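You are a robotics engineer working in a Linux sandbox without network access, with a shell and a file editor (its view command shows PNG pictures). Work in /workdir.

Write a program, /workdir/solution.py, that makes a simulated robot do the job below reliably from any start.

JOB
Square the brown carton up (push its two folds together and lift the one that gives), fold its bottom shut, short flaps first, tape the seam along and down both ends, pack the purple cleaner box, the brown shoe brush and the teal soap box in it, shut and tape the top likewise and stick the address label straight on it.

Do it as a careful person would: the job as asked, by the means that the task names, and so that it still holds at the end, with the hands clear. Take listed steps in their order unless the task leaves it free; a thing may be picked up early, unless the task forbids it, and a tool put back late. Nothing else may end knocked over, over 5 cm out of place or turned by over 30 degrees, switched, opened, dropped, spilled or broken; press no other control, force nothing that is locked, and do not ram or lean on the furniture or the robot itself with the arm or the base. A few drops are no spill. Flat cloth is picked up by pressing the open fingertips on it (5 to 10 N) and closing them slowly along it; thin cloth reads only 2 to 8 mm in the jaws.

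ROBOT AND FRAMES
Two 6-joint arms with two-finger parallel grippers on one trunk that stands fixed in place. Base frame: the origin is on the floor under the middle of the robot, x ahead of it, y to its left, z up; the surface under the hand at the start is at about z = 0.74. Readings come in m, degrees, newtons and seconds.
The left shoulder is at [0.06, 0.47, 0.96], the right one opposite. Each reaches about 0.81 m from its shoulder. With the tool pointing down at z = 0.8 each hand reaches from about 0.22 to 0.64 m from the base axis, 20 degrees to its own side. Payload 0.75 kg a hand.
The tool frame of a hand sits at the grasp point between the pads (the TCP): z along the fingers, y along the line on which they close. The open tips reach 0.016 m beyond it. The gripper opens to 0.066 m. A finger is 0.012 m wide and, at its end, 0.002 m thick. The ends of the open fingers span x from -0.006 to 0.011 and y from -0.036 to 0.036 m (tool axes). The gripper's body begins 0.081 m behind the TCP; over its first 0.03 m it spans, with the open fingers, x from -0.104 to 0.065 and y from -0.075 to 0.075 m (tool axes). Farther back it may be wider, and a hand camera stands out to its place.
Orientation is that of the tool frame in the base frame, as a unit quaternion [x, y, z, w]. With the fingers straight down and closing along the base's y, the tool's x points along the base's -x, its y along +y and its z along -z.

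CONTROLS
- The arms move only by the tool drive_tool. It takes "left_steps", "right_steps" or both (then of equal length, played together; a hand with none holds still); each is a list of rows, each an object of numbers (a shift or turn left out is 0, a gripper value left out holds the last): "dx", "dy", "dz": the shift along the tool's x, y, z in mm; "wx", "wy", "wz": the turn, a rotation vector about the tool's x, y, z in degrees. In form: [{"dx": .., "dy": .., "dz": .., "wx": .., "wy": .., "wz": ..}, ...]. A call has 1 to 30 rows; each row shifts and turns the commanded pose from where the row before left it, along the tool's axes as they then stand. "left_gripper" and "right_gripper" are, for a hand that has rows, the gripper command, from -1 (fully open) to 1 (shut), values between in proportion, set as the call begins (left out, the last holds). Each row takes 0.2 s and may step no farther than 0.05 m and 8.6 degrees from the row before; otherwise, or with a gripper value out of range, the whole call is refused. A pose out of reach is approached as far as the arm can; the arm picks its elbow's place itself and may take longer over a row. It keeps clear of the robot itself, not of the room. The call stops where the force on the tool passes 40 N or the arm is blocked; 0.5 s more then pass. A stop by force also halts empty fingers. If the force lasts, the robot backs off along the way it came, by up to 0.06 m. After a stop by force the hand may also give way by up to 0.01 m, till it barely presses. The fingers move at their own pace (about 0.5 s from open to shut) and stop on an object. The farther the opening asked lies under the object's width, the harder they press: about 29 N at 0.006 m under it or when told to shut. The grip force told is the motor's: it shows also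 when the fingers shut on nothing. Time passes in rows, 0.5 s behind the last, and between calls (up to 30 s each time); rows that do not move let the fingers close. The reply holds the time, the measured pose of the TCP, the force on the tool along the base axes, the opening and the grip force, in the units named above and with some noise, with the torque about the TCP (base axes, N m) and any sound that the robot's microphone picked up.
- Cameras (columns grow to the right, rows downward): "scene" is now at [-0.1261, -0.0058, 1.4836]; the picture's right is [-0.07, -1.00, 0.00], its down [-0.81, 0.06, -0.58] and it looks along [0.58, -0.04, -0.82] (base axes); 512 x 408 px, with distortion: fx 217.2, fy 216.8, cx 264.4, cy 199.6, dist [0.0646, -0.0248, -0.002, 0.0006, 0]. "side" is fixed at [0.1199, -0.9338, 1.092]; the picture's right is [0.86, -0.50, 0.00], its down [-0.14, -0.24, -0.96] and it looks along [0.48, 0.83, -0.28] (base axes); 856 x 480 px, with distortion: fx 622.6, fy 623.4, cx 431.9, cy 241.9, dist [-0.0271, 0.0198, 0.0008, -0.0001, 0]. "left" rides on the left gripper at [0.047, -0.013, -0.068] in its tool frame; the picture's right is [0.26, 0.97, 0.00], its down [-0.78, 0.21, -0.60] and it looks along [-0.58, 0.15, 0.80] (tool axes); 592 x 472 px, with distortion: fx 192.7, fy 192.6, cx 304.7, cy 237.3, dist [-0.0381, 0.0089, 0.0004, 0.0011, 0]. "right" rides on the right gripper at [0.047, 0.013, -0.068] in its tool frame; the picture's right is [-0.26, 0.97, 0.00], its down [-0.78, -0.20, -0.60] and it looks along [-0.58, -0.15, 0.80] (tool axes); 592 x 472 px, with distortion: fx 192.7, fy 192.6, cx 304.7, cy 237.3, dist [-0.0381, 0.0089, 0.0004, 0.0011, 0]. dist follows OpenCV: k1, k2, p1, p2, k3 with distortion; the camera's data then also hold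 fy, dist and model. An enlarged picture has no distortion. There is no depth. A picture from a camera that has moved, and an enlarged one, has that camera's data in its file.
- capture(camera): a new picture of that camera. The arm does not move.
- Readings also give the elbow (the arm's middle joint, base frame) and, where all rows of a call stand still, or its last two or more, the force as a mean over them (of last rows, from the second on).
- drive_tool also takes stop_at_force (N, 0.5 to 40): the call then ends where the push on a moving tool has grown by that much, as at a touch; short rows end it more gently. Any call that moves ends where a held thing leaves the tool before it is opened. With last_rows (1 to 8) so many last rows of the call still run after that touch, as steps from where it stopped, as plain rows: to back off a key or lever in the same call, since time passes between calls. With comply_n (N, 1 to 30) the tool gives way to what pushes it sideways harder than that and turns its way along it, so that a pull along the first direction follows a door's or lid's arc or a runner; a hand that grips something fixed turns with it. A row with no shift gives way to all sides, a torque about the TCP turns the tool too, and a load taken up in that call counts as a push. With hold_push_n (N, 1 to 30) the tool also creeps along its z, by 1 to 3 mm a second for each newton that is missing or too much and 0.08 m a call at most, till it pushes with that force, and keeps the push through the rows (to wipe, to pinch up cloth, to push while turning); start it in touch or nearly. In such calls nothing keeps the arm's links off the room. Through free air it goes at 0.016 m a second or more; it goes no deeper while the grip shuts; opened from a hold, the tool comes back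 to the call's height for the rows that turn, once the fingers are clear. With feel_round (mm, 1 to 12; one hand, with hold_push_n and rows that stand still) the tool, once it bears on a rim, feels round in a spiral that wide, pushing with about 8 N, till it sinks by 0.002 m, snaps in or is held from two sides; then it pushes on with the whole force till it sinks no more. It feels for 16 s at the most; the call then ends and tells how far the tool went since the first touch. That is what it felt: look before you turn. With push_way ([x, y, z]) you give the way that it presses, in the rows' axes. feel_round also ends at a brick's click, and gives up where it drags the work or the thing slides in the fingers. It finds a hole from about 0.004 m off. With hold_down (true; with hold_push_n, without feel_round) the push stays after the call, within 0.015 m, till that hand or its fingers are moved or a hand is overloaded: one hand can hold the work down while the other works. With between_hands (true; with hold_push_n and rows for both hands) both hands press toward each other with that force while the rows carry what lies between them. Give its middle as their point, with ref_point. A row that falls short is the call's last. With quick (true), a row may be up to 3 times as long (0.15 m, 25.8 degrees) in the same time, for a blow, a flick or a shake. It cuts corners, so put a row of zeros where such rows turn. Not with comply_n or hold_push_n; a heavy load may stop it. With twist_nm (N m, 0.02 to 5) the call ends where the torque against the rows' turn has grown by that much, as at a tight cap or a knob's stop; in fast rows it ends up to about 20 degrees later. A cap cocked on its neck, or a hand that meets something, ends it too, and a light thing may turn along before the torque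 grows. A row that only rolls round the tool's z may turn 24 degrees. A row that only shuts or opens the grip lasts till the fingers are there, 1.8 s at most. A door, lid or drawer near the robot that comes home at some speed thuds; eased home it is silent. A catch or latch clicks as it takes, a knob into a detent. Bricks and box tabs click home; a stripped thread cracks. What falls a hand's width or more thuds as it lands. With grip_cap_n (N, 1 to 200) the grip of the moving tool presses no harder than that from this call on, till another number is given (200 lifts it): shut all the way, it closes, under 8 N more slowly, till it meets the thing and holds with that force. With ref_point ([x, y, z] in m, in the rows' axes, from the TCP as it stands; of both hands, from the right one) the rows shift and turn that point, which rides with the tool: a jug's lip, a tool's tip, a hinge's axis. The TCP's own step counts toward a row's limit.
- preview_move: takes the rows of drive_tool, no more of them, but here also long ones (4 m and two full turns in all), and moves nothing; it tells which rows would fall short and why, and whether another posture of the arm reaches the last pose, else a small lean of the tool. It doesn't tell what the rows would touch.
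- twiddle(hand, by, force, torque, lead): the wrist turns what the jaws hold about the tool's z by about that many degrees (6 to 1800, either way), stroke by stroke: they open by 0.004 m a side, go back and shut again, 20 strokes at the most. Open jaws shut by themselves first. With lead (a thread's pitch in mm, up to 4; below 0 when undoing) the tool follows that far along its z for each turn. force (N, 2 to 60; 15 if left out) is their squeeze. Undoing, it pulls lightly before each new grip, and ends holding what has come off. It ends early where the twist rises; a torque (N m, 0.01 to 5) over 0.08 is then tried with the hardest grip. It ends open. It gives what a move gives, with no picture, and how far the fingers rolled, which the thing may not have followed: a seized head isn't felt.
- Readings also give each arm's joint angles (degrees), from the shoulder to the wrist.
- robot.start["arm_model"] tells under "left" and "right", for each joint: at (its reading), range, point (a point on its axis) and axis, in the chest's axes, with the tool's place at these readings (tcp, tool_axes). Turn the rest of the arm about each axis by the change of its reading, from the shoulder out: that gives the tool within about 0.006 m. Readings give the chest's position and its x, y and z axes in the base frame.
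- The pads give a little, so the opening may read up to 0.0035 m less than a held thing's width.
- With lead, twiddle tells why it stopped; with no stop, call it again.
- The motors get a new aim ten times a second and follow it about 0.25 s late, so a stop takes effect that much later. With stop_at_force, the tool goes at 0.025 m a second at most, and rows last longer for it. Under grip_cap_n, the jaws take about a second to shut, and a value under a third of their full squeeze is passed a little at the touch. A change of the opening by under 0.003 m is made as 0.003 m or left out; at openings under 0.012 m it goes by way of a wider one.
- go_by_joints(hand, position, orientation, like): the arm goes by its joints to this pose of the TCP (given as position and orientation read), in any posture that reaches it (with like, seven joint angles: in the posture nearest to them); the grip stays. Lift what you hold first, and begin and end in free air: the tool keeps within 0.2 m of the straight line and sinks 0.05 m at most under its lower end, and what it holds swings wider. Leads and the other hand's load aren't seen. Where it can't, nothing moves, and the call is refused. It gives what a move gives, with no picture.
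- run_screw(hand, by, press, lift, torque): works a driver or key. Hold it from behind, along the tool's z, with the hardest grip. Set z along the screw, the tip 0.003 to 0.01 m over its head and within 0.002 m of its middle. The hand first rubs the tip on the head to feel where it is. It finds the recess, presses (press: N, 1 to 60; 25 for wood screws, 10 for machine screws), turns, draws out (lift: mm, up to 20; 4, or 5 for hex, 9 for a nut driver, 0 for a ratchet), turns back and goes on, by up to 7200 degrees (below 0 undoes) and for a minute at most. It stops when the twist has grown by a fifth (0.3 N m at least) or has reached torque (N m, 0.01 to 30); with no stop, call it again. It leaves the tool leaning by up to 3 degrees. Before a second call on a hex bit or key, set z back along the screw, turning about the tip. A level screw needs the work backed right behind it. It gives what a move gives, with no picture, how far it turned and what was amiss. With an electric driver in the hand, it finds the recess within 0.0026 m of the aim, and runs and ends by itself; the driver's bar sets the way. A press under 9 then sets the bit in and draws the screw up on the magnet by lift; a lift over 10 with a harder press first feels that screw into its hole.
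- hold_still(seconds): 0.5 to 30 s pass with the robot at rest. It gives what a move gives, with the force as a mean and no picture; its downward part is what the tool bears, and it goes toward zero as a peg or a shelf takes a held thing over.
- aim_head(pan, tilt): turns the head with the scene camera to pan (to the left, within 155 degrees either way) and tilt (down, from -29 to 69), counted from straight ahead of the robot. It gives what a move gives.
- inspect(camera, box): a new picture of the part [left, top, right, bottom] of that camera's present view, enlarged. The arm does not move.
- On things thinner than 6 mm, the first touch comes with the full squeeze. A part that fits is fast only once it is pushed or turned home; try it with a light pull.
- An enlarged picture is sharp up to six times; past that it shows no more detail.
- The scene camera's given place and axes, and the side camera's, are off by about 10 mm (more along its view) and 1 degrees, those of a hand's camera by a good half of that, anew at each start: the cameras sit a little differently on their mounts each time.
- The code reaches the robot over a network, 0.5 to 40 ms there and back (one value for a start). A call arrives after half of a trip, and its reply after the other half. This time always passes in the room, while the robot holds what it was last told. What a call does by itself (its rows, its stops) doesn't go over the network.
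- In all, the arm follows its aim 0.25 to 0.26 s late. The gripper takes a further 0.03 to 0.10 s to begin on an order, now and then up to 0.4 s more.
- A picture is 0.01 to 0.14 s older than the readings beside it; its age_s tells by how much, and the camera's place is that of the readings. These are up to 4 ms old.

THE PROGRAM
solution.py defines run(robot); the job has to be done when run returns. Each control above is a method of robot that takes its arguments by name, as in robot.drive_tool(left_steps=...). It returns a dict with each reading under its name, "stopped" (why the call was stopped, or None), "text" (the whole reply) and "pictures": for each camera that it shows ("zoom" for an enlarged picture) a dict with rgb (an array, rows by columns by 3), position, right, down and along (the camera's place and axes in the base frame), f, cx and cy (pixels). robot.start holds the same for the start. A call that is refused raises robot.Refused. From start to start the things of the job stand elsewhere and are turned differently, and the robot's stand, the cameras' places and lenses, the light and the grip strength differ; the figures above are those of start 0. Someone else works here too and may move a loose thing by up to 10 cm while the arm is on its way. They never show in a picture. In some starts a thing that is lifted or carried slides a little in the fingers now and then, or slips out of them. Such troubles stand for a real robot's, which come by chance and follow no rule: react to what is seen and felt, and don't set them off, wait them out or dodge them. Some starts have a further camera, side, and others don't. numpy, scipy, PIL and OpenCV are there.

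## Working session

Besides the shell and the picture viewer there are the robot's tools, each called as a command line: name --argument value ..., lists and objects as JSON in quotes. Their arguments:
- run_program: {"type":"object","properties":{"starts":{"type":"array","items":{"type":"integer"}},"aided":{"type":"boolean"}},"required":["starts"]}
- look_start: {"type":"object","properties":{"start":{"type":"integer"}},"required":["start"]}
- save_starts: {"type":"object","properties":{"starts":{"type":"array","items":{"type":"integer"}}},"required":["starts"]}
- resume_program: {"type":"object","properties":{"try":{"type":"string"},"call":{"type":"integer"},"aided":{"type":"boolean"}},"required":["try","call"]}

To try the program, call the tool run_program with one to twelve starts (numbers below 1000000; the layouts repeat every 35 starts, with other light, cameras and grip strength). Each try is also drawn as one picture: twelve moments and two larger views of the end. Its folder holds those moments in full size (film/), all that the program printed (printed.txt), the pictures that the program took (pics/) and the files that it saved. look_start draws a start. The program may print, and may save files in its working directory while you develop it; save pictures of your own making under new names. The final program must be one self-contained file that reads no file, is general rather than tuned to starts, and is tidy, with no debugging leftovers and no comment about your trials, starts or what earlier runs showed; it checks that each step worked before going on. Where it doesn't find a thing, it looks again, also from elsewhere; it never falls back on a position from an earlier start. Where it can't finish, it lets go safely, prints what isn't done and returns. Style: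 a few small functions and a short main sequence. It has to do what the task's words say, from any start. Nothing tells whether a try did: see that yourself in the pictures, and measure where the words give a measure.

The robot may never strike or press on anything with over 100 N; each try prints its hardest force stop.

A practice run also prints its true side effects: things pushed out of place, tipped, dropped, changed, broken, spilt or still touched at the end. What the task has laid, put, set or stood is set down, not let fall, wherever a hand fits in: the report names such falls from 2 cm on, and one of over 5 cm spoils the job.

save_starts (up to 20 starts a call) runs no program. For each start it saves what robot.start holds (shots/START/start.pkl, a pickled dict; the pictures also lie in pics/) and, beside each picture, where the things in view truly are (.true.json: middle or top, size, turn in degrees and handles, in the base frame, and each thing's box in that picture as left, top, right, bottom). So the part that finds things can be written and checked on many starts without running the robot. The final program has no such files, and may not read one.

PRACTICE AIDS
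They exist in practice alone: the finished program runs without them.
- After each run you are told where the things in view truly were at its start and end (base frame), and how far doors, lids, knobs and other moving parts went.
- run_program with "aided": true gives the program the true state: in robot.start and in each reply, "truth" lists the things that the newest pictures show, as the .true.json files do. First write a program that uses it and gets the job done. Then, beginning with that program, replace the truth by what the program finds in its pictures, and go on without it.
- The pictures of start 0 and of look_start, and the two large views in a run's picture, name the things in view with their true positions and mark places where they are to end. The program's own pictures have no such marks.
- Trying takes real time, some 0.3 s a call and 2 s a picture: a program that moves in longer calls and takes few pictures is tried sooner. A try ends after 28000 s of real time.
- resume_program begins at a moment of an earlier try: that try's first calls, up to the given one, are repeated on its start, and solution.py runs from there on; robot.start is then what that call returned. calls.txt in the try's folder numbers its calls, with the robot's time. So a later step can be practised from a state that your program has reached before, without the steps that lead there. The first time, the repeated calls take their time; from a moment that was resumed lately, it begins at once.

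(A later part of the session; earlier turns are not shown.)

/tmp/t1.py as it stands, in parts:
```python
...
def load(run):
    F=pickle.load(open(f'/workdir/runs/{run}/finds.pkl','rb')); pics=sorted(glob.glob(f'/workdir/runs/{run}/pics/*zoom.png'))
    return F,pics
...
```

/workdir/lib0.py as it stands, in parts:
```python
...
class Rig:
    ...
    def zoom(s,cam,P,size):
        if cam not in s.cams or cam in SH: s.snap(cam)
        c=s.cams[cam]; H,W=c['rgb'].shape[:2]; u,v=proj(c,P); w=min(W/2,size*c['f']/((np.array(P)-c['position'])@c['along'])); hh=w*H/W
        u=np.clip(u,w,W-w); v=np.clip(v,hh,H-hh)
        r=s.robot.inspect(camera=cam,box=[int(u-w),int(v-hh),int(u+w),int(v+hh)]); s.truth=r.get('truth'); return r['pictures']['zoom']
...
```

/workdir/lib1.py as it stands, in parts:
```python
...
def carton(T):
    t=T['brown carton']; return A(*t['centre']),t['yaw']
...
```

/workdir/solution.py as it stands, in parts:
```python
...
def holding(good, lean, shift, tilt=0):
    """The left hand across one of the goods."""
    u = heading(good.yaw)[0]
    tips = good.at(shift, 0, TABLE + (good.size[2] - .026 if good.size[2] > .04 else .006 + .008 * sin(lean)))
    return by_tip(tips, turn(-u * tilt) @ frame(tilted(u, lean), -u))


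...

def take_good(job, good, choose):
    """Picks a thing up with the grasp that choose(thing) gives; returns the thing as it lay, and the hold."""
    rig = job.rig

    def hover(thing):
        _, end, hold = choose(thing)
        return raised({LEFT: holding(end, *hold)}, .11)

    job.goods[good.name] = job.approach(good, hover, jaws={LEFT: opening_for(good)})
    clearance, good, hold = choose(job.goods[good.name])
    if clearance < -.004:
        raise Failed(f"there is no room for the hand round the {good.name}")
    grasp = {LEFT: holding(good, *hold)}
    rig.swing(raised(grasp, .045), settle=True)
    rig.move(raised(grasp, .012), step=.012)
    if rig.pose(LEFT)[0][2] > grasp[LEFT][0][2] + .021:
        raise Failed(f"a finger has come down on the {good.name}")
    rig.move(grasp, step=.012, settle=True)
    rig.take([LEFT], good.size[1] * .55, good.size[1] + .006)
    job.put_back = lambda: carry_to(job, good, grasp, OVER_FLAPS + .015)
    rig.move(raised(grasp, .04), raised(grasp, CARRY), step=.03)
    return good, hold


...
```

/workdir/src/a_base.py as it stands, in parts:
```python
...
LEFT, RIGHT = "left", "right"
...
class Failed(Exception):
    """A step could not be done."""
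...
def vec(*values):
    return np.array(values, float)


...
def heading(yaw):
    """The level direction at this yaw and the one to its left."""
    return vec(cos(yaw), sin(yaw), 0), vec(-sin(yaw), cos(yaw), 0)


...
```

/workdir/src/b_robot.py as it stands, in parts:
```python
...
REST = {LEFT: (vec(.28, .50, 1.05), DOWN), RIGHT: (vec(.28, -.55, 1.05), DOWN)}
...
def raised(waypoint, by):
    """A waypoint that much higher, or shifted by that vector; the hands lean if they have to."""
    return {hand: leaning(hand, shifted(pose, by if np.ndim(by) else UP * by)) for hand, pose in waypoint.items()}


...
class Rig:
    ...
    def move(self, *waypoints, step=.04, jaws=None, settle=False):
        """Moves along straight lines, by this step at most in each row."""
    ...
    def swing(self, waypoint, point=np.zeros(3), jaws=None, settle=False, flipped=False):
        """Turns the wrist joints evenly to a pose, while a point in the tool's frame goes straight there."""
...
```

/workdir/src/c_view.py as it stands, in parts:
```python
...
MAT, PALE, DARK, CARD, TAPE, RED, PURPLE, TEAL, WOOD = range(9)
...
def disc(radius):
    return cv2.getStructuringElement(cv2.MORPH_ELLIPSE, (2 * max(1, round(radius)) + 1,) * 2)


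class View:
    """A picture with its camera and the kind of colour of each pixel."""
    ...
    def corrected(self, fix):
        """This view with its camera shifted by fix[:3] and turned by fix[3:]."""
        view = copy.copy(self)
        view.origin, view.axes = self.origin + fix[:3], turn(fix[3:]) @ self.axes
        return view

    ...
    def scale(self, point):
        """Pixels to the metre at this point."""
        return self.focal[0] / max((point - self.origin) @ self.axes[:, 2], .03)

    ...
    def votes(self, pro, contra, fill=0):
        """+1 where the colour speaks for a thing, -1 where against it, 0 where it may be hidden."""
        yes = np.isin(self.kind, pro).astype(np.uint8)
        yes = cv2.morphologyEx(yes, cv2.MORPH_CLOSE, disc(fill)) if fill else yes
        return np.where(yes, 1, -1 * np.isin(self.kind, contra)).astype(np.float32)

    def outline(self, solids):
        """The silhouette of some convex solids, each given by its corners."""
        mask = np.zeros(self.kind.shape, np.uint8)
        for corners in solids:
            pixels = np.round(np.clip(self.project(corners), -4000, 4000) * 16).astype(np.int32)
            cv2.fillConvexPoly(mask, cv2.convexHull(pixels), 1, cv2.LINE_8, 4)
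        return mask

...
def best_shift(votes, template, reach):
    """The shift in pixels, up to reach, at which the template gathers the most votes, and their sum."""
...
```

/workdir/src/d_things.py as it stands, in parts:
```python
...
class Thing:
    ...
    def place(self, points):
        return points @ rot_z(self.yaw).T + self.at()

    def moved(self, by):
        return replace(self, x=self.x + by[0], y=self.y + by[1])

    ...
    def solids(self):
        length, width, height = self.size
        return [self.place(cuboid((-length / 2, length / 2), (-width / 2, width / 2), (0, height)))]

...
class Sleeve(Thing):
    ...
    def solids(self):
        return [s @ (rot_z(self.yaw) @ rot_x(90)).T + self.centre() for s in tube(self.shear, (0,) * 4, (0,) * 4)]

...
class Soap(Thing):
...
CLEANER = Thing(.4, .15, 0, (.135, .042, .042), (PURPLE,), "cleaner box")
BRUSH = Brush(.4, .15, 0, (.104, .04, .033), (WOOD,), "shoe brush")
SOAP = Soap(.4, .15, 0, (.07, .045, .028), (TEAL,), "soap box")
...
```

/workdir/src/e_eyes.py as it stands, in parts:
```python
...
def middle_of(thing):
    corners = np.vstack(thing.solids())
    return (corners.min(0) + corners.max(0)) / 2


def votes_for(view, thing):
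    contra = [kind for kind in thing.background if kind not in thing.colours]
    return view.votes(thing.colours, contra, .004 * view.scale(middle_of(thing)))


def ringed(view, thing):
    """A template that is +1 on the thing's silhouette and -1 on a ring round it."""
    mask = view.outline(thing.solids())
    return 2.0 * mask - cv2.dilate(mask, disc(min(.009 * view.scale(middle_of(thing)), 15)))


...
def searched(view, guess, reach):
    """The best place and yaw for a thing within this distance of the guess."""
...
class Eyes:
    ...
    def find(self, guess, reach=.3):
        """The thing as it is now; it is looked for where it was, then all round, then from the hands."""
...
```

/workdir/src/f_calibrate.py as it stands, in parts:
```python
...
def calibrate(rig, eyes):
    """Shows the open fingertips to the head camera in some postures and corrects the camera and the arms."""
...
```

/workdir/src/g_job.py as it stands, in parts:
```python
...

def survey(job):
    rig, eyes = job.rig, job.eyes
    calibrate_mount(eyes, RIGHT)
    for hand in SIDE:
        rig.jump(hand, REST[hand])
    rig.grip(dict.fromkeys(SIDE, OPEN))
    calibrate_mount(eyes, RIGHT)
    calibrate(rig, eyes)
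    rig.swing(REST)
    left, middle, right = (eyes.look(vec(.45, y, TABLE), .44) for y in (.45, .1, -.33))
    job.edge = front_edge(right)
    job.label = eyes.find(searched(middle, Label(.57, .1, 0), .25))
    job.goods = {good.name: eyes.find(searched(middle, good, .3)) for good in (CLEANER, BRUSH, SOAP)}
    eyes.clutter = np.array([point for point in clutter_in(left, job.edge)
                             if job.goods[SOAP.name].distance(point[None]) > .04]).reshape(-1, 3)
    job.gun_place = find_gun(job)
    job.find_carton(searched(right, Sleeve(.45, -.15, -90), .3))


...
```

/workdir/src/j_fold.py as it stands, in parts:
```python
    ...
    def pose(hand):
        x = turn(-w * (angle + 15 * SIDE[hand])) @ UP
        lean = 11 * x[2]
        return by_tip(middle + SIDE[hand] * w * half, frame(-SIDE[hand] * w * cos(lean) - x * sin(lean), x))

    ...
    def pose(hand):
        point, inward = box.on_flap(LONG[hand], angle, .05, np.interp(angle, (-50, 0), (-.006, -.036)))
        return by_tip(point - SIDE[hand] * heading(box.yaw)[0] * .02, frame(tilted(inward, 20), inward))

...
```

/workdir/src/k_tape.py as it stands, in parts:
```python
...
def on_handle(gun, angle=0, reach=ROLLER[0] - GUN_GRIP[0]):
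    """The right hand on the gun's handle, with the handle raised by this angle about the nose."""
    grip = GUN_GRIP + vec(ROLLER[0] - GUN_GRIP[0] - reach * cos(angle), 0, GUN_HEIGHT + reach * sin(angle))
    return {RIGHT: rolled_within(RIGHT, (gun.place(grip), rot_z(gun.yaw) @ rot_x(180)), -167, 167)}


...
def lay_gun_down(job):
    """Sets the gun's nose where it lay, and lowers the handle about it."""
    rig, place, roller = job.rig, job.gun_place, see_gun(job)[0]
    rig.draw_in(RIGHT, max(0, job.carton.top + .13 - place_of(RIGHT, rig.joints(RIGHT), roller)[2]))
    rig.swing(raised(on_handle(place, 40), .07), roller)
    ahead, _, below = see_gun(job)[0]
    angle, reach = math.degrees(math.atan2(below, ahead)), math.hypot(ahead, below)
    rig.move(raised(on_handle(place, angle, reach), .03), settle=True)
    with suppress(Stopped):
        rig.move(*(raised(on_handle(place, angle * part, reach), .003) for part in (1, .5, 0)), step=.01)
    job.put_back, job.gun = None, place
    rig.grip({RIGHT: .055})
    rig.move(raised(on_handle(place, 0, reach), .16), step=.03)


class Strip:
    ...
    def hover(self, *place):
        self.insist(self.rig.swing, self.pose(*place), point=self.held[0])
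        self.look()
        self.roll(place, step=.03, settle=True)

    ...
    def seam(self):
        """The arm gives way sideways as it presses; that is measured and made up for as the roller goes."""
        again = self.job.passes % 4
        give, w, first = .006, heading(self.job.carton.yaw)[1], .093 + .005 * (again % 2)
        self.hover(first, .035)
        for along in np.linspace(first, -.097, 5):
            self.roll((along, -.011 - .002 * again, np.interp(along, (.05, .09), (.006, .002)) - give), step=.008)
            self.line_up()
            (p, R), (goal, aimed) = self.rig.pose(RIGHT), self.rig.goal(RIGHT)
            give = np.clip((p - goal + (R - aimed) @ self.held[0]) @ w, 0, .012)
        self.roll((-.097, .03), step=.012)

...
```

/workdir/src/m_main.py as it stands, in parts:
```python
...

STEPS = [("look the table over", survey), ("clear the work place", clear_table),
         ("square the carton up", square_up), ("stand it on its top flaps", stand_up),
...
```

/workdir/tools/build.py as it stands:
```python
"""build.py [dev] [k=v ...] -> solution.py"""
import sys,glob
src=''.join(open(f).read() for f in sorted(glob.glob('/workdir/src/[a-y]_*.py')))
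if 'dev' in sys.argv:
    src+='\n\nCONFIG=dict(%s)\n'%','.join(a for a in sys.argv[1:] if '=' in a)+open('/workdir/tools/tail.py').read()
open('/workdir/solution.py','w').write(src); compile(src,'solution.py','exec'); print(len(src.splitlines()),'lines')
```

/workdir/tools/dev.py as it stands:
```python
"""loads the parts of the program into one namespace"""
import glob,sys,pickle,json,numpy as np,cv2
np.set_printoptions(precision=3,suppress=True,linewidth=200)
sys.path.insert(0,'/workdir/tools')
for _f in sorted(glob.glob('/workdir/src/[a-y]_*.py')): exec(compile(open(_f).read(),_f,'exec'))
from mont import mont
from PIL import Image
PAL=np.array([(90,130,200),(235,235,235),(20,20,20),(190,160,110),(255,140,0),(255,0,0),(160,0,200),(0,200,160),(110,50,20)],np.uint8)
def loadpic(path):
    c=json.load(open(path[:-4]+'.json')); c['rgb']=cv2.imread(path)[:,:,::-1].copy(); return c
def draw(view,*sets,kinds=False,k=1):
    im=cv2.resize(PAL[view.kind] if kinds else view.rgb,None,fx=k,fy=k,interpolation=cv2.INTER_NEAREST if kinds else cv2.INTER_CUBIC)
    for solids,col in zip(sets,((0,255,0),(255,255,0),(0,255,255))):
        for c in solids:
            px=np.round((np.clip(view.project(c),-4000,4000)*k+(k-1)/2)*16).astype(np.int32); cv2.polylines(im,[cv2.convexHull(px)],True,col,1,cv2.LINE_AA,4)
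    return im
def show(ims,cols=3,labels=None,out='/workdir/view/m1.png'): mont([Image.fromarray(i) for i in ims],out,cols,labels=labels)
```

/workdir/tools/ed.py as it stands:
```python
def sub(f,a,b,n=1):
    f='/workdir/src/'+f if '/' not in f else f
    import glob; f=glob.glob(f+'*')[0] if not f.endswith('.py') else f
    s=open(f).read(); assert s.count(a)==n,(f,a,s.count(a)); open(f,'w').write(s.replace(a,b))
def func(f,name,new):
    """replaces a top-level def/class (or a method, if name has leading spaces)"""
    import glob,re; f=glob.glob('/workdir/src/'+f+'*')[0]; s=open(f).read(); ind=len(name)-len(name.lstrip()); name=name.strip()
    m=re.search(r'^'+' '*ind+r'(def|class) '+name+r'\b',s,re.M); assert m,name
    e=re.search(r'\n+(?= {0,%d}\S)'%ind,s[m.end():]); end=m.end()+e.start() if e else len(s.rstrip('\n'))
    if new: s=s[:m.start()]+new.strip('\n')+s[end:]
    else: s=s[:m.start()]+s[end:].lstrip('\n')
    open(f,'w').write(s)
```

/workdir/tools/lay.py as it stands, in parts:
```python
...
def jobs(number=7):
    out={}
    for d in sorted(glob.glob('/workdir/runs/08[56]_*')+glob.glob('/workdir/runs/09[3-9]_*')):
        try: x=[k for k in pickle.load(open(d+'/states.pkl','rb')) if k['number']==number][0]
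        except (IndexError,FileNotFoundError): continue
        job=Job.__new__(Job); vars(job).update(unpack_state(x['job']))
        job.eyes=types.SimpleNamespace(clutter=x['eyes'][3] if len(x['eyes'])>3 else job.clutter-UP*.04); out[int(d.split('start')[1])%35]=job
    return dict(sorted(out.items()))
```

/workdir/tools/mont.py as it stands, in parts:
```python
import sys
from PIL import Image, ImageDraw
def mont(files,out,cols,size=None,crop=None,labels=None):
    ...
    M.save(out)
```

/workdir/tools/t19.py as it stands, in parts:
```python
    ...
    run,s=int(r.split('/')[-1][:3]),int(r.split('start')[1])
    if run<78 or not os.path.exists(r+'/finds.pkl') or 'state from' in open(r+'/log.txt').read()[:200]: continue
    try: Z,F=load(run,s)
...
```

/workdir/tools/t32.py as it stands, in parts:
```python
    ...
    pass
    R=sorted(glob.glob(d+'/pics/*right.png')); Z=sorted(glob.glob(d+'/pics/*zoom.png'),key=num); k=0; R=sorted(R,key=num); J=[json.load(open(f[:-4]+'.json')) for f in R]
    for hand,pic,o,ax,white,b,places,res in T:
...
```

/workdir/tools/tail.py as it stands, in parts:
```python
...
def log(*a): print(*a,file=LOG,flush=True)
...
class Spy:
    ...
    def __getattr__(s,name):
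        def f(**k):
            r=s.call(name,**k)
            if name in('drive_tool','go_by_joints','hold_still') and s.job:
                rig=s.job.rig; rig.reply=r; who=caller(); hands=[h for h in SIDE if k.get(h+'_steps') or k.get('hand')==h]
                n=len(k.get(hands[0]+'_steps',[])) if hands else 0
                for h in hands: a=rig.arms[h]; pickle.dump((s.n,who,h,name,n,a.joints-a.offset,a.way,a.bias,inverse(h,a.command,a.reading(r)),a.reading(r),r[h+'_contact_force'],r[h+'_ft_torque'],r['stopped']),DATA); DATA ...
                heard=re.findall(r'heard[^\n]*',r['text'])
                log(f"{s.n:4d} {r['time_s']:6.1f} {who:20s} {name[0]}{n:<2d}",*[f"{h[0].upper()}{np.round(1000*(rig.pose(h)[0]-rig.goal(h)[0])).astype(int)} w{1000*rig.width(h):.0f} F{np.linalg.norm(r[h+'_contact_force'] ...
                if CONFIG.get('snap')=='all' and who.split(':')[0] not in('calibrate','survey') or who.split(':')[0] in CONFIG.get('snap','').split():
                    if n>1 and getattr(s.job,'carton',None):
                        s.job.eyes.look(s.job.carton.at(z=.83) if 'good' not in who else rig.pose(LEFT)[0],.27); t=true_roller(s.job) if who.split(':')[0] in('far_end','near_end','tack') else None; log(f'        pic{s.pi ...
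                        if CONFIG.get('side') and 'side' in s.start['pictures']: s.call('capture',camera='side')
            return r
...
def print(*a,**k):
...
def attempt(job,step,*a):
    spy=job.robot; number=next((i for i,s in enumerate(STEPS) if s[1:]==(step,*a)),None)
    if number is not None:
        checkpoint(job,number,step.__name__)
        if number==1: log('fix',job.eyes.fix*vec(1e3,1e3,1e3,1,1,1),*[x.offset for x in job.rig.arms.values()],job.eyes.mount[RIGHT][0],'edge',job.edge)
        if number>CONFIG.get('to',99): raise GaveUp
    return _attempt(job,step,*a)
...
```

View /workdir/view/m1.png

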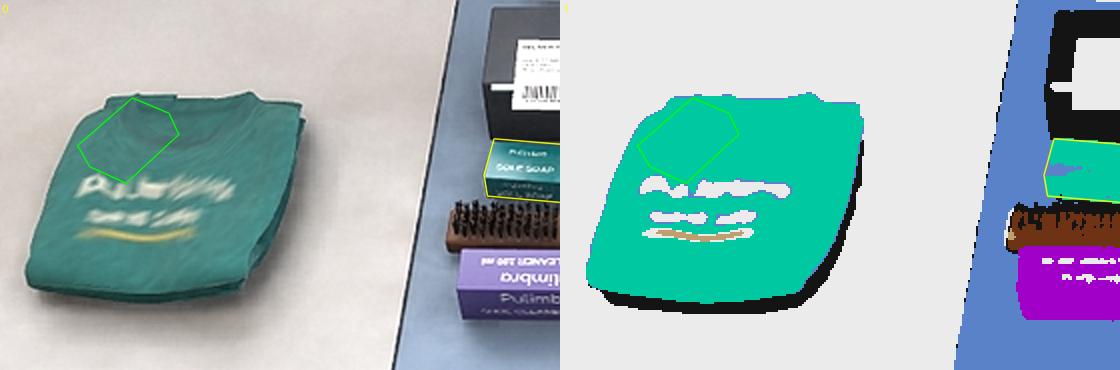

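```bash
cd /workdir/tools; cat > /tmp/x.py <<'E'
from ed import *
sub('g_','''def survey(job):
    rig, eyes = job.rig, job.eyes
''','''def without_cloth(view):
    """Blots out teal patches that are far larger than the soap box."""
    teal = view.kind == TEAL
    _, patches, sizes, _ = cv2.connectedComponentsWithStats(teal.astype(np.uint8))
    view.kind[teal & (sizes[patches, cv2.CC_STAT_AREA] > 2 * view.outline(SOAP.solids()).sum())] = DARK
    return view


def get_ready(job):
    rig, eyes = job.rig, job.eyes
''')
sub('g_','''    calibrate(rig, eyes)
    rig.swing(REST)
''','''    calibrate(rig, eyes)


def survey(job):
    eyes = job.eyes
    job.rig.swing(REST)
''')
sub('g_','eyes.find(searched(middle, good, .3)) for good in (CLEANER, BRUSH, SOAP)}','eyes.find(searched(without_cloth(middle), good, .3)) for good in (CLEANER, BRUSH, SOAP)}')
sub('m_','STEPS = [("look the table over", survey), ("clear the work place", clear_table),','STEPS = [("calibrate", get_ready), ("look the table over", survey), ("clear the work place", clear_table),')
sub('h_','''    grasp = {LEFT: holding(good, *hold)}
    rig.swing(raised(grasp, .045), settle=True)
    rig.move(raised(grasp, .012), step=.012)
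    if rig.pose(LEFT)[0][2] > grasp[LEFT][0][2] + .021:
        raise Failed(f"a finger has come down on the {good.name}")
    rig.move(grasp, step=.012, settle=True)
''','''    grasp = reach_round(rig, good, hold)
''')
sub('h_','''def take_good(job, good, choose):''','''def reach_round(rig, good, hold):
    """Lowers the open hand round a thing; if a finger lands on it, again a little to either side."""
    for aside in (0, .006, -.006):
        grasp = {LEFT: holding(good.moved(heading(good.yaw)[1] * aside), *hold)}
        rig.swing(raised(grasp, .045), settle=True)
        rig.move(raised(grasp, .012), step=.012)
        if rig.pose(LEFT)[0][2] < grasp[LEFT][0][2] + .021:
            rig.move(grasp, step=.012, settle=True)
            return grasp
        rig.move(raised(grasp, .045))
    raise Failed(f"a finger has come down on the {good.name}")


def take_good(job, good, choose):''')
sub('k_','''    rig.swing(raised(on_handle(place, 40), .07), roller)
''','''    clear = place.moved(vec(0, np.clip(job.carton.y - .27 - place.y, 0, .08), 0))     # of the things beside the mat
    rig.swing(raised(on_handle(clear, 40), .07), roller)
    rig.move(raised(on_handle(place, 40), .07))
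''')
import re
s=open('tail.py').read().replace("if number==1: log('fix'","if number==2: log('fix'").replace("not in('calibrate','survey')","not in('calibrate','survey','get_ready')"); open('tail.py','w').write(s)
E
PYTHONPATH=.:$PYTHONPATH python /tmp/x.py; python lint.py; cat > /tmp/x.py <<'E'
from dev import *
from multiprocessing import Pool
def one(d):
    try: F=pickle.load(open(d+'/finds.pkl','rb'))
    except Exception: return
    if F[0][0]!=21: return
    s=[f for f in F if f[1][0]=='Soap' and f[2]]
    if not s: return
    true=Soap(**s[0][2][1]); Z=sorted(glob.glob(d+'/pics/*zoom.png'))
    if len(Z)<20: return
    out=[]
    for mask in(0,1):
        v=View(loadpic(Z[19]),F[0][4]).corrected(F[0][3])
        if mask: without_cloth(v)
        t=searched(v,SOAP,.3); votes=votes_for(v,SOAP); own=v.outline(true.solids()); keep=(v.kind[own>0]==TEAL).mean()
        best=lambda vt:max(best_shift(vt,ringed(v,replace(SOAP,yaw=y)),min(.3*v.scale(middle_of(SOAP)),400))[1] for y in SOAP.yaws)
        other=votes.copy(); other[cv2.dilate(own,disc(6))>0]=-1
        out+=[round(1000*math.hypot(t.x-true.x,t.y-true.y)),round(keep,2),round(best(other)/best(votes),2)]
    return d[14:],*out
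D=sorted(glob.glob('/workdir/runs/09[3-9]_*')+glob.glob('/workdir/runs/10[0-5]_*'))
with Pool(4) as p: R=[r for r in p.map(one,D) if r]
print(len(R)); print(*sorted(R,key=lambda r:-r[3])[:6],sep='\n'); print(); print(*sorted(R,key=lambda r:-r[6])[:5],sep='\n'); print(); print(*sorted(R,key=lambda r:r[5])[:3],sep='\n');  print(*sorted(R,key=lambda r:-r[4])[:3],sep='\n')
E
PYTHONPATH=.:$PYTHONPATH timeout 500 python /tmp/x.py
```

```text
unused ['run']
undefined []
75
('105_start2141', 163, np.float64(0.92), 1.0, 349, np.float64(0.0), 1.0)
('100_start2036', 2, np.float64(0.97), 0.91, 2, np.float64(0.97), 0.4)
('096_start6', 1, np.float64(0.97), 0.89, 1, np.float64(0.97), 0.39)
('097_start2000', 1, np.float64(0.97), 0.79, 1, np.float64(0.97), 0.29)
('100_start2033', 2, np.float64(0.94), 0.78, 2, np.float64(0.94), 0.31)
('097_start1998', 1, np.float64(0.94), 0.76, 1, np.float64(0.94), 0.31)

('105_start2141', 163, np.float64(0.92), 1.0, 349, np.float64(0.0), 1.0)
('100_start2036', 2, np.float64(0.97), 0.91, 2, np.float64(0.97), 0.4)
('096_start6', 1, np.float64(0.97), 0.89, 1, np.float64(0.97), 0.39)
('102_start2113', 1, np.float64(0.86), 0.73, 1, np.float64(0.86), 0.38)
('103_start2113', 2, np.float64(0.84), 0.75, 2, np.float64(0.84), 0.38)

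('105_start2141', 163, np.float64(0.92), 1.0, 349, np.float64(0.0), 1.0)
('103_start2113', 2, np.float64(0.84), 0.75, 2, np.float64(0.84), 0.38)
('102_start2113', 1, np.float64(0.86), 0.73, 1, np.float64(0.86), 0.38)
('105_start2141', 163, np.float64(0.92), 1.0, 349, np.float64(0.0), 1.0)
('096_start24', 1, np.float64(0.94), 0.68, 2, np.float64(0.94), 0.29)
('096_start33', 2, np.float64(0.94), 0.64, 2, np.float64(0.94), 0.26)
```

```bash
cd /workdir; for s in runs/105_*; do echo -n "$(echo $s | cut -c15-) "; grep -E "^D (near|far)|bare.*(near|far|seam)|take_gun:2 |^== 13" $s/log.txt | sed -E 's/D (n|f)[a-z]+ h/\1/; s/ sag[-0-9]+//; s/ a0//; s/ e[-0-9]+ w[0-9]+//; s/.*(far|near) ([#.]+)/\2/; s/.*seam #{17}//; s/.*seam //; s/== 13.*/TOP/; s/ +//g' | tr '\n' ' ' | cut -c1-560; echo; done
```

```text
2100 f-31d38R>R f-39d28R>RR f-16d28R>R n-29d9R>R n-35d17> n-41a-5d21> n-33a5d21>R n-16d13R>R ### ....############# ### ###  ### TOP f-31d28R>R f-39d0R>R f-16d28R>RR n-29d21> n-35a-5d21> n-27a5d17R>R n-35d21> n-41a-5d21> n-33a5d21>RR n-16d21R>R ### ###############.. ### ### ################. ### ### ################. ### ###  ### 

2108 f-31d28R>R f-39d28R>R f-16d28R>R n-29d9R>R n-35d9R>R n-16d9R>RR ###  ### TOP f-31d28R>R f-39d38>RR f-16d28R>R n-29d17R>R n-35d21R>R n-16d9R>R ###  ### 

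2118 f-31d38R>R f-39d28R>R f-16d38R>R n-29d9R>R n-35d9R>RR n-16d9R>R ##.  ### f-38d28R>R f-46d38> f-52a-5d47> f-44a5d47> f-23d28R>R ###  ### TOP f-31d28R>R f-39d28R>R f-16d28R>R n-29d13R>R n-35d17R>RR n-16d9R>R ###  ### 

2121 f-31d38R>R f-39d38R>R f-16d38R>RR n-29d9R>R n-35d17R>R n-16d9R>R ###  ### TOP f-31d38R>R f-39d38R>RR f-16d38R>R n-29d21R>R n-35d9R>RRR n-16d9R>R ###  ### 

2123 f-31d28R>R f-39d38>R f-16d28R>R n-29d13R>R n-35d21>R n-16d17R>R ###  ### TOP f-31d28R>R f-39d38>RR f-16d28R>R n-29d21R>R n-35d9R>RR n-16d13R>R ###  ### 

2126 f-31d28R>R f-39d28R>R f-16d28R>R n-29d9R>R n-35d17>R n-16d9R>R ###  ### TOP f-31d28R>R f-39d28R>RR f-16d28R>R n-29d13R>R n-35d21R>RR n-16d9R>R ###  ### 

2141 
2147 f-31d28R>R f-39d28R>R f-16d28R>RR n-29d9R>R n-35d17>R n-16d13R>RR ###  ### TOP 

2159 f-31d28R>R f-39d38>R f-16d28R>R n-29d9R>R n-35d9R>R n-16d9R>RR ###  ### TOP f-31d28R>R f-39d38>R f-16d28R>R n-29d17R>R n-35d13R>R n-16d9R>R ###  ### 

2163 f-31d28R>R f-39d28R>R f-16d28R>R n-29d9R>R n-35d17>R n-16d9R>R ###  ### TOP f-31d28R>R f-39d28R>RRR f-16d28R>R n-29d13R>R n-35d17R>RR n-16d13R>R ###  ### 

2167 f-31d28R>R f-39d28R>R f-16d28R>R n-29d9R>R n-35d9R>R n-16d9R>R ###  ### TOP f-31d28R>R f-39d38>RR f-16d28R>R n-29d17R>R n-35d21>R n-16d13R>R ###  ### 

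2169 f-31d28R>R f-39d38>R f-16d28R>R n-29d9R>R n-35d17>R n-16d9R>R ###  ### TOP f-31d28R>R f-39d28R>RRR f-16d28R>R n-29d17R>R n-35d21>RR n-16d21R>R ###  ### 
```

```bash
cd /workdir; awk '/== 13 /,/== 14 /' runs/105_start2100/log.txt | grep -E "seam|!!|find pic.*(tack_down|far_end|near_end)" | grep -v "gun cap" | cut -c1-130 | head -60
```

```text
     find pic123 tack_down:3 carton (0.359 -0.065 -14) 0.1s
     find pic128 far_end:5 carton (0.344 -0.065 -18) 0.1s
 637  896.8 seam:4               d5  R[-2 -4 -6] w19 F19 
 640  898.2 seam:4               d2  R[-4 -5 -7] w19 F14 
 641  899.0 seam:4               d1  R[-3 -2  3] w19 F20 
 642  899.7 seam:4               d1  R[-3  0 -3] w19 F15 
 643  901.6 seam:6               d7  R[2 2 9] w19 F14 heard: snap, rip 
 645  903.6 seam:6               d7  R[ 0  6 10] w19 F14 heard: rip 
 647  905.6 seam:6               d7  R[0 8 9] w19 F14 heard: rip 
 649  907.6 seam:6               d7  R[-3 11  8] w19 F14 heard: rip 
 651  909.6 seam:6               d7  R[-2 14 -1] w19 F17 
 653  911.3 seam:10              d5  R[-4 10 -5] w19 F11 
     find pic143 near_end:10 carton (0.410 -0.085 -17) 0.1s
     find pic145 near_end:10 carton (0.412 -0.084 -15) 0.1s
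     find pic148 near_end:10 carton (0.413 -0.084 -15) 0.2s
     find pic150 near_end:10 carton (0.415 -0.085 -14) 0.2s
!! seal_top: stopped in row 1 (right hand): the force on the tool passed its limit at 47 N (t
     find pic153 far_end_taped:1 carton (0.425 -0.087 -12) 0.1s
     bare pic154 seam ###############..
!! seal_top: tape is missing on the seam
     find pic166 tack_down:3 carton (0.360 -0.067 -19) 0.1s
 849 1145.7 seam:4               d30 R[ 100 -249  -71] w22 F19 
 850 1149.6 seam:4               d17 R[ 0  0 -9] w22 F23 
 853 1150.9 seam:4               d2  R[  2   0 -10] w22 F22 
 854 1151.7 seam:4               d1  R[ 0 -1  0] w22 F20 
 855 1153.8 seam:6               d8  R[ 5  1 21] w22 F22 heard: rip 
 857 1156.0 seam:6               d8  R[-1  0 20] w22 F15 heard: rip, rip 
 859 1158.2 seam:6               d8  R[ 0 -1 20] w22 F15 heard: rip, rip 
 861 1160.3 seam:6               d8  R[ 1 -2 19] w22 F14 heard: rip 
 863 1162.7 seam:6               d8  R[-2 -3 11] w22 F9 heard: rip 
 865 1164.2 seam:10              d5  R[-2 -2  0] w22 F14 
     find pic173 far_end_taped:1 carton (0.360 -0.068 -19) 0.1s
     bare pic174 seam ################.
!! seal_top: tape is missing on the seam
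     find pic183 tack_down:3 carton (0.361 -0.064 -20) 0.2s
 928 1267.1 seam:4               d30 R[  89 -233  -66] w22 F18 
 929 1271.0 seam:4               d16 R[ 0  0 -9] w22 F17 
 932 1272.3 seam:4               d2  R[ 1 -1 -9] w22 F21 
 933 1273.0 seam:4               d1  R[ 1 -1 -2] w22 F12 
 934 1273.7 seam:4               d1  R[ 1 -2  1] w22 F10 
 935 1275.8 seam:6               d8  R[ 4  1 28] w22 F25 heard: rip 
 937 1277.8 seam:6               d7  R[ 0  0 27] w22 F16 heard: rip 
 939 1279.8 seam:6               d7  R[-1  0 28] w22 F15 heard: rip 
 941 1281.8 seam:6               d7  R[ 0  1 27] w22 F15 heard: rip 
 943 1284.0 seam:6               d7  R[-6  2 21] w22 F5 heard: rip 
 945 1285.6 seam:10              d5  R[-5 -1  5] w22 F12 
     find pic190 far_end_taped:1 carton (0.361 -0.065 -20) 0.1s
     bare pic191 seam ################.
!! seal_top: tape is missing on the seam
     find pic200 tack_down:3 carton (0.362 -0.063 -20) 0.1s
1005 1385.4 seam:4               d30 R[ 104 -244  -69] w22 F19 
1006 1389.1 seam:4               d16 R[ 0  2 -8] w22 F22 
1009 1390.4 seam:4               d2  R[  0   0 -10] w22 F21 
1010 1391.1 seam:4               d1  R[-1  0 -8] w22 F10 
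1011 1391.8 seam:4               d1  R[-1  1 -2] w22 F11 
1012 1394.0 seam:6               d8  R[ 7  1 29] w22 F24 heard: rip 
1014 1396.1 seam:6               d8  R[ 3  1 28] w22 F17 heard: rip 
1016 1398.3 seam:6               d8  R[ 4 -1 26] w22 F15 heard: rip 
1018 1400.5 seam:6               d8  R[ 5  1 26] w22 F14 heard: rip, rip 
1020 1402.8 seam:6               d8  R[ 5 -1 25] w22 F15 heard: rip 
```

```bash
cd /workdir/tools; cat > /tmp/x.py <<'E'
from ed import *
sub('k_','''        give, w, first = .006, heading(self.job.carton.yaw)[1], .093 + .005 * (again % 2)
        self.hover(first, .035)
        for along in np.linspace(first, -.097, 5):
''','''        give, w, farther = .006, heading(self.job.carton.yaw)[1], (0, .007, .012, .004)[again]
        self.hover(.094 + farther, .035)
        for along in np.linspace(.094 + farther, -.097 - farther / 2, 5):
''')
E
PYTHONPATH=.:$PYTHONPATH python /tmp/x.py; python lint.py; python build.py dev tries=6
```

```text
unused ['run']
undefined []
2299 lines
```

run_program --starts '[2138,2140,2142,2144,2145,2149,2150,2165,2166,2168,2141,2147]'

```text
start 2138: the program ran to its end; ended at 925 s after 640 calls; force stops 0; side effects: none; picture: runs/108_start2138/film.png
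truly, at the start (base frame, m): brown carton middle [0.418, -0.168, 0.742], turned -69.0 degrees; purple cleaner box middle [0.286, 0.036, 0.761], turned -91.0 degrees; brown carton inside top [0.381, -0.182, 0.818], turned -69.0 degrees; brown shoe brush middle [0.378, 0.028, 0.756], turned -91.0 degrees; teal soap box middle [0.455, 0.03, 0.754], turned -2.0 degrees; address label middle [0.546, 0.045, 0.815], turned -80.0 degrees; brown carton back bottom flap middle [0.393, -0.338, 0.751], turned to 0.0 degrees (shut 90.0, open 0.0); brown carton right bottom flap middle [0.409, -0.369, 0.744], turned to -0.0 degrees (shut 90.0, open 0.0); brown carton front bottom flap middle [0.339, -0.198, 0.742], turned to 0.0 degrees (shut 90.0, open 0.0); brown carton back wall middle [0.471, -0.308, 0.751], turned to 178.0 degrees (shut 90.0, open 0.0); brown carton left bottom flap middle [0.331, -0.164, 0.748], turned to 0.0 degrees (shut 90.0, open 0.0); brown carton right wall middle [0.484, -0.341, 0.744], turned to 2.0 degrees (shut 90.0, open 0.0); brown carton left wall middle [0.405, -0.135, 0.748], turned to 2.0 degrees (shut 90.0, open 0.0); brown carton left top flap middle [0.48, -0.106, 0.748], turned to 0.0 degrees (shut 90.0, open 0.0); label feeder middle [0.583, 0.051, 0.777], turned -80.0 degrees; brown carton back top flap middle [0.55, -0.278, 0.751], turned to 0.0 degrees (shut 90.0, open 0.0)
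truly, at the end (base frame, m): brown carton middle [0.407, -0.167, 0.787], turned 163.0 degrees; purple cleaner box middle [0.415, -0.14, 0.768], turned -14.0 degrees; brown carton inside top [0.429, -0.093, 0.748], turned 163.0 degrees; brown shoe brush middle [0.392, -0.066, 0.764], turned -16.0 degrees; teal soap box middle [0.49, -0.096, 0.761], turned 165.0 degrees; address label middle [0.417, -0.129, 0.836], turned -106.0 degrees; folded teal t-shirt middle [0.428, 0.363, 0.771], turned -89.0 degrees; folded teal t-shirt middle [0.431, 0.367, 0.75], turned -91.0 degrees; brown carton front top flap middle [0.418, -0.13, 0.833], turned to 89.3 degrees (shut 90.0, open 0.0); brown carton right top flap middle [0.358, -0.071, 0.829], turned to 89.9 degrees (shut 90.0, open 0.0); red tape gun middle [0.435, -0.539, 0.769], turned 3.0 degrees; brown carton left top flap middle [0.498, -0.115, 0.829], turned to 89.8 degrees (shut 90.0, open 0.0); brown carton right wall middle [0.321, -0.06, 0.787], turned to 88.8 degrees (shut 90.0, open 0.0); brown carton front bottom flap middle [0.418, -0.13, 0.742], turned to 90.0 degrees (shut 90.0, open 0.0); brown carton back top flap middle [0.438, -0.055, 0.833], turned to 90.2 degrees (shut 90.0, open 0.0); brown carton right bottom flap middle [0.358, -0.071, 0.745], turned to 89.7 degrees (shut 90.0, open 0.0)
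truly, parts that move: brown carton back bottom flap turns from 90 (shut) to 0 (open) degrees: 0 at the start, -0.8 to 90.9 on the way, 90 at the end; brown carton right bottom flap turns from 90 (shut) to 0 (open) degrees: -0 at the start, -8.9 to 158.9 on the way, 89.7 at the end; brown carton front bottom flap turns from 90 (shut) to 0 (open) degrees: 0 at the start, -0.1 to 90.6 on the way, 90 at the end; brown carton back wall turns from 90 (shut) to 0 (open) degrees: 178 at the start, 45 to 178 on the way, 91.2 at the end; brown carton left bottom flap turns from 90 (shut) to 0 (open) degrees: 0 at the start, -8.8 to 159.1 on the way, 89.7 at the end; brown carton right wall turns from 90 (shut) to 0 (open) degrees: 2 at the start, 2 to 135 on the way, 88.8 at the end; brown carton left wall turns from 90 (shut) to 0 (open) degrees: 2 at the start, 2 to 135 on the way, 88.8 at the end; brown carton left top flap turns from 90 (shut) to 0 (open) degrees: 0 at the start, 0 to 117.9 on the way, 89.8 at the end

start 2140: the program ran to its end; ended at 381 s after 277 calls; force stops 2, the hardest at 40 N; side effects: none; picture: runs/108_start2140/film.png
truly, at the start (base frame, m): brown carton middle [0.474, -0.001, 0.742], turned -88.0 degrees; purple cleaner box middle [0.288, 0.168, 0.761], turned -93.0 degrees; brown carton inside top [0.434, -0.002, 0.818], turned -88.0 degrees; brown shoe brush middle [0.436, 0.203, 0.756], turned -80.0 degrees; teal soap box middle [0.297, 0.042, 0.754], turned -168.0 degrees; address label middle [0.595, 0.175, 0.815], turned -94.0 degrees; brown carton back bottom flap middle [0.394, -0.153, 0.751], turned to 0.0 degrees (shut 90.0, open 0.0); brown carton front bottom flap middle [0.39, -0.003,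 0.742], turned to 0.0 degrees (shut 90.0, open 0.0); brown carton left bottom flap middle [0.393, 0.032, 0.748], turned to 0.0 degrees (shut 90.0, open 0.0); brown carton back wall middle [0.478, -0.151, 0.751], turned to 178.0 degrees (shut 90.0, open 0.0); brown carton left wall middle [0.473, 0.034, 0.748], turned to 2.0 degrees (shut 90.0, open 0.0); brown carton back top flap middle [0.561, -0.149, 0.751], turned to 0.0 degrees (shut 90.0, open 0.0); brown carton front top flap middle [0.557, 0.001, 0.742], turned to 0.0 degrees (shut 90.0, open 0.0); brown carton left top flap middle [0.553, 0.036, 0.748], turned to 0.0 degrees (shut 90.0, open 0.0); label feeder middle [0.632, 0.172, 0.777], turned -94.0 degrees; folded teal t-shirt middle [0.428, 0.513, 0.771], turned -89.0 degrees
truly, at the end (base frame, m): brown carton middle [0.286, 0.055, 0.742], turned -85.0 degrees; purple cleaner box middle [0.424, 0.315, 0.761], turned 0.0 degrees; brown carton inside top [0.247, 0.052, 0.819], turned -85.0 degrees; brown shoe brush middle [0.564, 0.326, 0.756], turned -91.0 degrees; teal soap box middle [0.3, 0.682, 0.754], turned 91.0 degrees; address label middle [0.595, 0.175, 0.815], turned -94.0 degrees; red tape gun middle [0.425, -0.368, 0.769], turned -7.0 degrees; brown carton left wall middle [0.283, 0.09, 0.749], turned to 2.2 degrees (shut 90.0, open 0.0); brown carton left top flap middle [0.362, 0.098, 0.749], turned to -0.1 degrees (shut 90.0, open 0.0); brown carton left bottom flap middle [0.203, 0.083, 0.748], turned to 0.7 degrees (shut 90.0, open 0.0); yellow knob middle [0.313, -0.582, 0.75], turned 90.0 degrees; brown carton right wall middle [0.304, -0.129, 0.745], turned to 2.2 degrees (shut 90.0, open 0.0); brown carton right bottom flap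 middle [0.224, -0.136, 0.744], turned to -0.9 degrees (shut 90.0, open 0.0); folded teal t-shirt middle [0.428, 0.513, 0.771], turned -89.0 degrees; brown carton front top flap middle [0.37, 0.063, 0.742], turned to 0.5 degrees (shut 90.0, open 0.0); brown carton back wall middle [0.301, -0.094, 0.752], turned to 177.8 degrees (shut 90.0, open 0.0)
truly, parts that move: brown carton back bottom flap turns from 90 (shut) to 0 (open) degrees: 0 at the start, 0 to 9.2 on the way, 0.6 at the end; brown carton front bottom flap turns from 90 (shut) to 0 (open) degrees: 0 at the start, -2.8 to 0.2 on the way, -1 at the end; brown carton left bottom flap turns from 90 (shut) to 0 (open) degrees: 0 at the start, 0 to 3.7 on the way, 0.7 at the end; brown carton back wall turns from 90 (shut) to 0 (open) degrees: 178 at the start, 160.8 to 178 on the way, 177.8 at the end; brown carton left wall turns from 90 (shut) to 0 (open) degrees: 2 at the start, 2 to 19.2 on the way, 2.2 at the end; brown carton back top flap turns from 90 (shut) to 0 (open) degrees: 0 at the start, 0 to 0.4 on the way, -0 at the end; brown carton front top flap turns from 90 (shut) to 0 (open) degrees: 0 at the start, 0 to 0.5 on the way, 0.5 at the end; brown carton left top flap turns from 90 (shut) to 0 (open) degrees: 0 at the start, -0.1 to 0.3 on the way, -0.1 at the end
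square_up: stopped in row 8 (right hand): the force on the tool passed its limit at 40 N (
square_up: the carton is not square
square_up: stopped in row 8 (right hand): the force on the tool passed its limit at 40 N (
square_up: the folds do not give
square_up: the folds do not give
square_up: the carton is not square
Not done: square the carton up; stand it on its top flaps; fold the short bottom flaps; tu

start 2142: the program ran to its end; ended at 617 s after 422 calls; force stops 0; side effects: pk soap is still touched; picture: runs/108_start2142/film.png
truly, at the start (base frame, m): brown carton middle [0.427, -0.095, 0.742], turned -79.0 degrees; purple cleaner box middle [0.294, 0.14, 0.761], turned -81.0 degrees; brown carton inside top [0.389, -0.103, 0.818], turned -79.0 degrees; brown shoe brush middle [0.407, 0.17, 0.756], turned -98.0 degrees; teal soap box middle [0.482, 0.084, 0.754], turned -77.0 degrees; address label middle [0.567, 0.118, 0.815], turned -86.0 degrees; brown carton left bottom flap middle [0.342, -0.076, 0.748], turned to 0.0 degrees (shut 90.0, open 0.0); brown carton front bottom flap middle [0.345, -0.112, 0.742], turned to 0.0 degrees (shut 90.0, open 0.0); brown carton left wall middle [0.421, -0.061, 0.748], turned to 2.0 degrees (shut 90.0, open 0.0); brown carton back bottom flap middle [0.374, -0.259, 0.751], turned to 0.0 degrees (shut 90.0, open 0.0); brown carton back wall middle [0.457, -0.242, 0.751], turned to 178.0 degrees (shut 90.0, open 0.0); brown carton left top flap middle [0.499, -0.045, 0.748], turned to 0.0 degrees (shut 90.0, open 0.0); brown carton front top flap middle [0.51, -0.079, 0.742], turned to 0.0 degrees (shut 90.0, open 0.0); brown carton right bottom flap middle [0.385, -0.292, 0.744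], turned to -0.0 degrees (shut 90.0, open 0.0); label feeder middle [0.604, 0.121, 0.777], turned -86.0 degrees; brown carton back top flap middle [0.539, -0.226, 0.751], turned to 0.0 degrees (shut 90.0, open 0.0)
truly, at the end (base frame, m): brown carton middle [0.339, -0.152, 0.787], turned 170.0 degrees; purple cleaner box middle [0.346, -0.117, 0.768], turned -9.0 degrees; brown carton inside top [0.352, -0.077, 0.748], turned 170.0 degrees; brown shoe brush middle [0.306, -0.051, 0.764], turned -9.0 degrees; teal soap box middle [0.518, 0.647, 0.905], turned 3.0 degrees; address label middle [0.567, 0.118, 0.815], turned -86.0 degrees; folded teal t-shirt middle [0.428, 0.463, 0.771], turned -89.0 degrees; folded teal t-shirt middle [0.431, 0.467, 0.75], turned -91.0 degrees; brown carton front top flap middle [0.334, -0.181, 0.858], turned to -49.8 degrees (shut 90.0, open 0.0); red tape gun middle [0.396, -0.401, 0.769], turned 17.0 degrees; brown carton right top flap middle [0.24, -0.057, 0.867], turned to 0.0 degrees (shut 90.0, open 0.0); brown carton left top flap middle [0.461, -0.096, 0.867], turned to -0.0 degrees (shut 90.0, open 0.0); brown carton front bottom flap middle [0.345, -0.115, 0.742], turned to 90.0 degrees (shut 90.0, open 0.0); yellow knob middle [0.313, -0.632, 0.75], turned 90.0 degrees; brown carton right wall middle [0.24, -0.057, 0.787], turned to 88.5 degrees (shut 90.0, open 0.0); brown carton left wall middle [0.461, -0.096, 0.787], turned to 88.5 degrees (shut 90.0, open 0.0)
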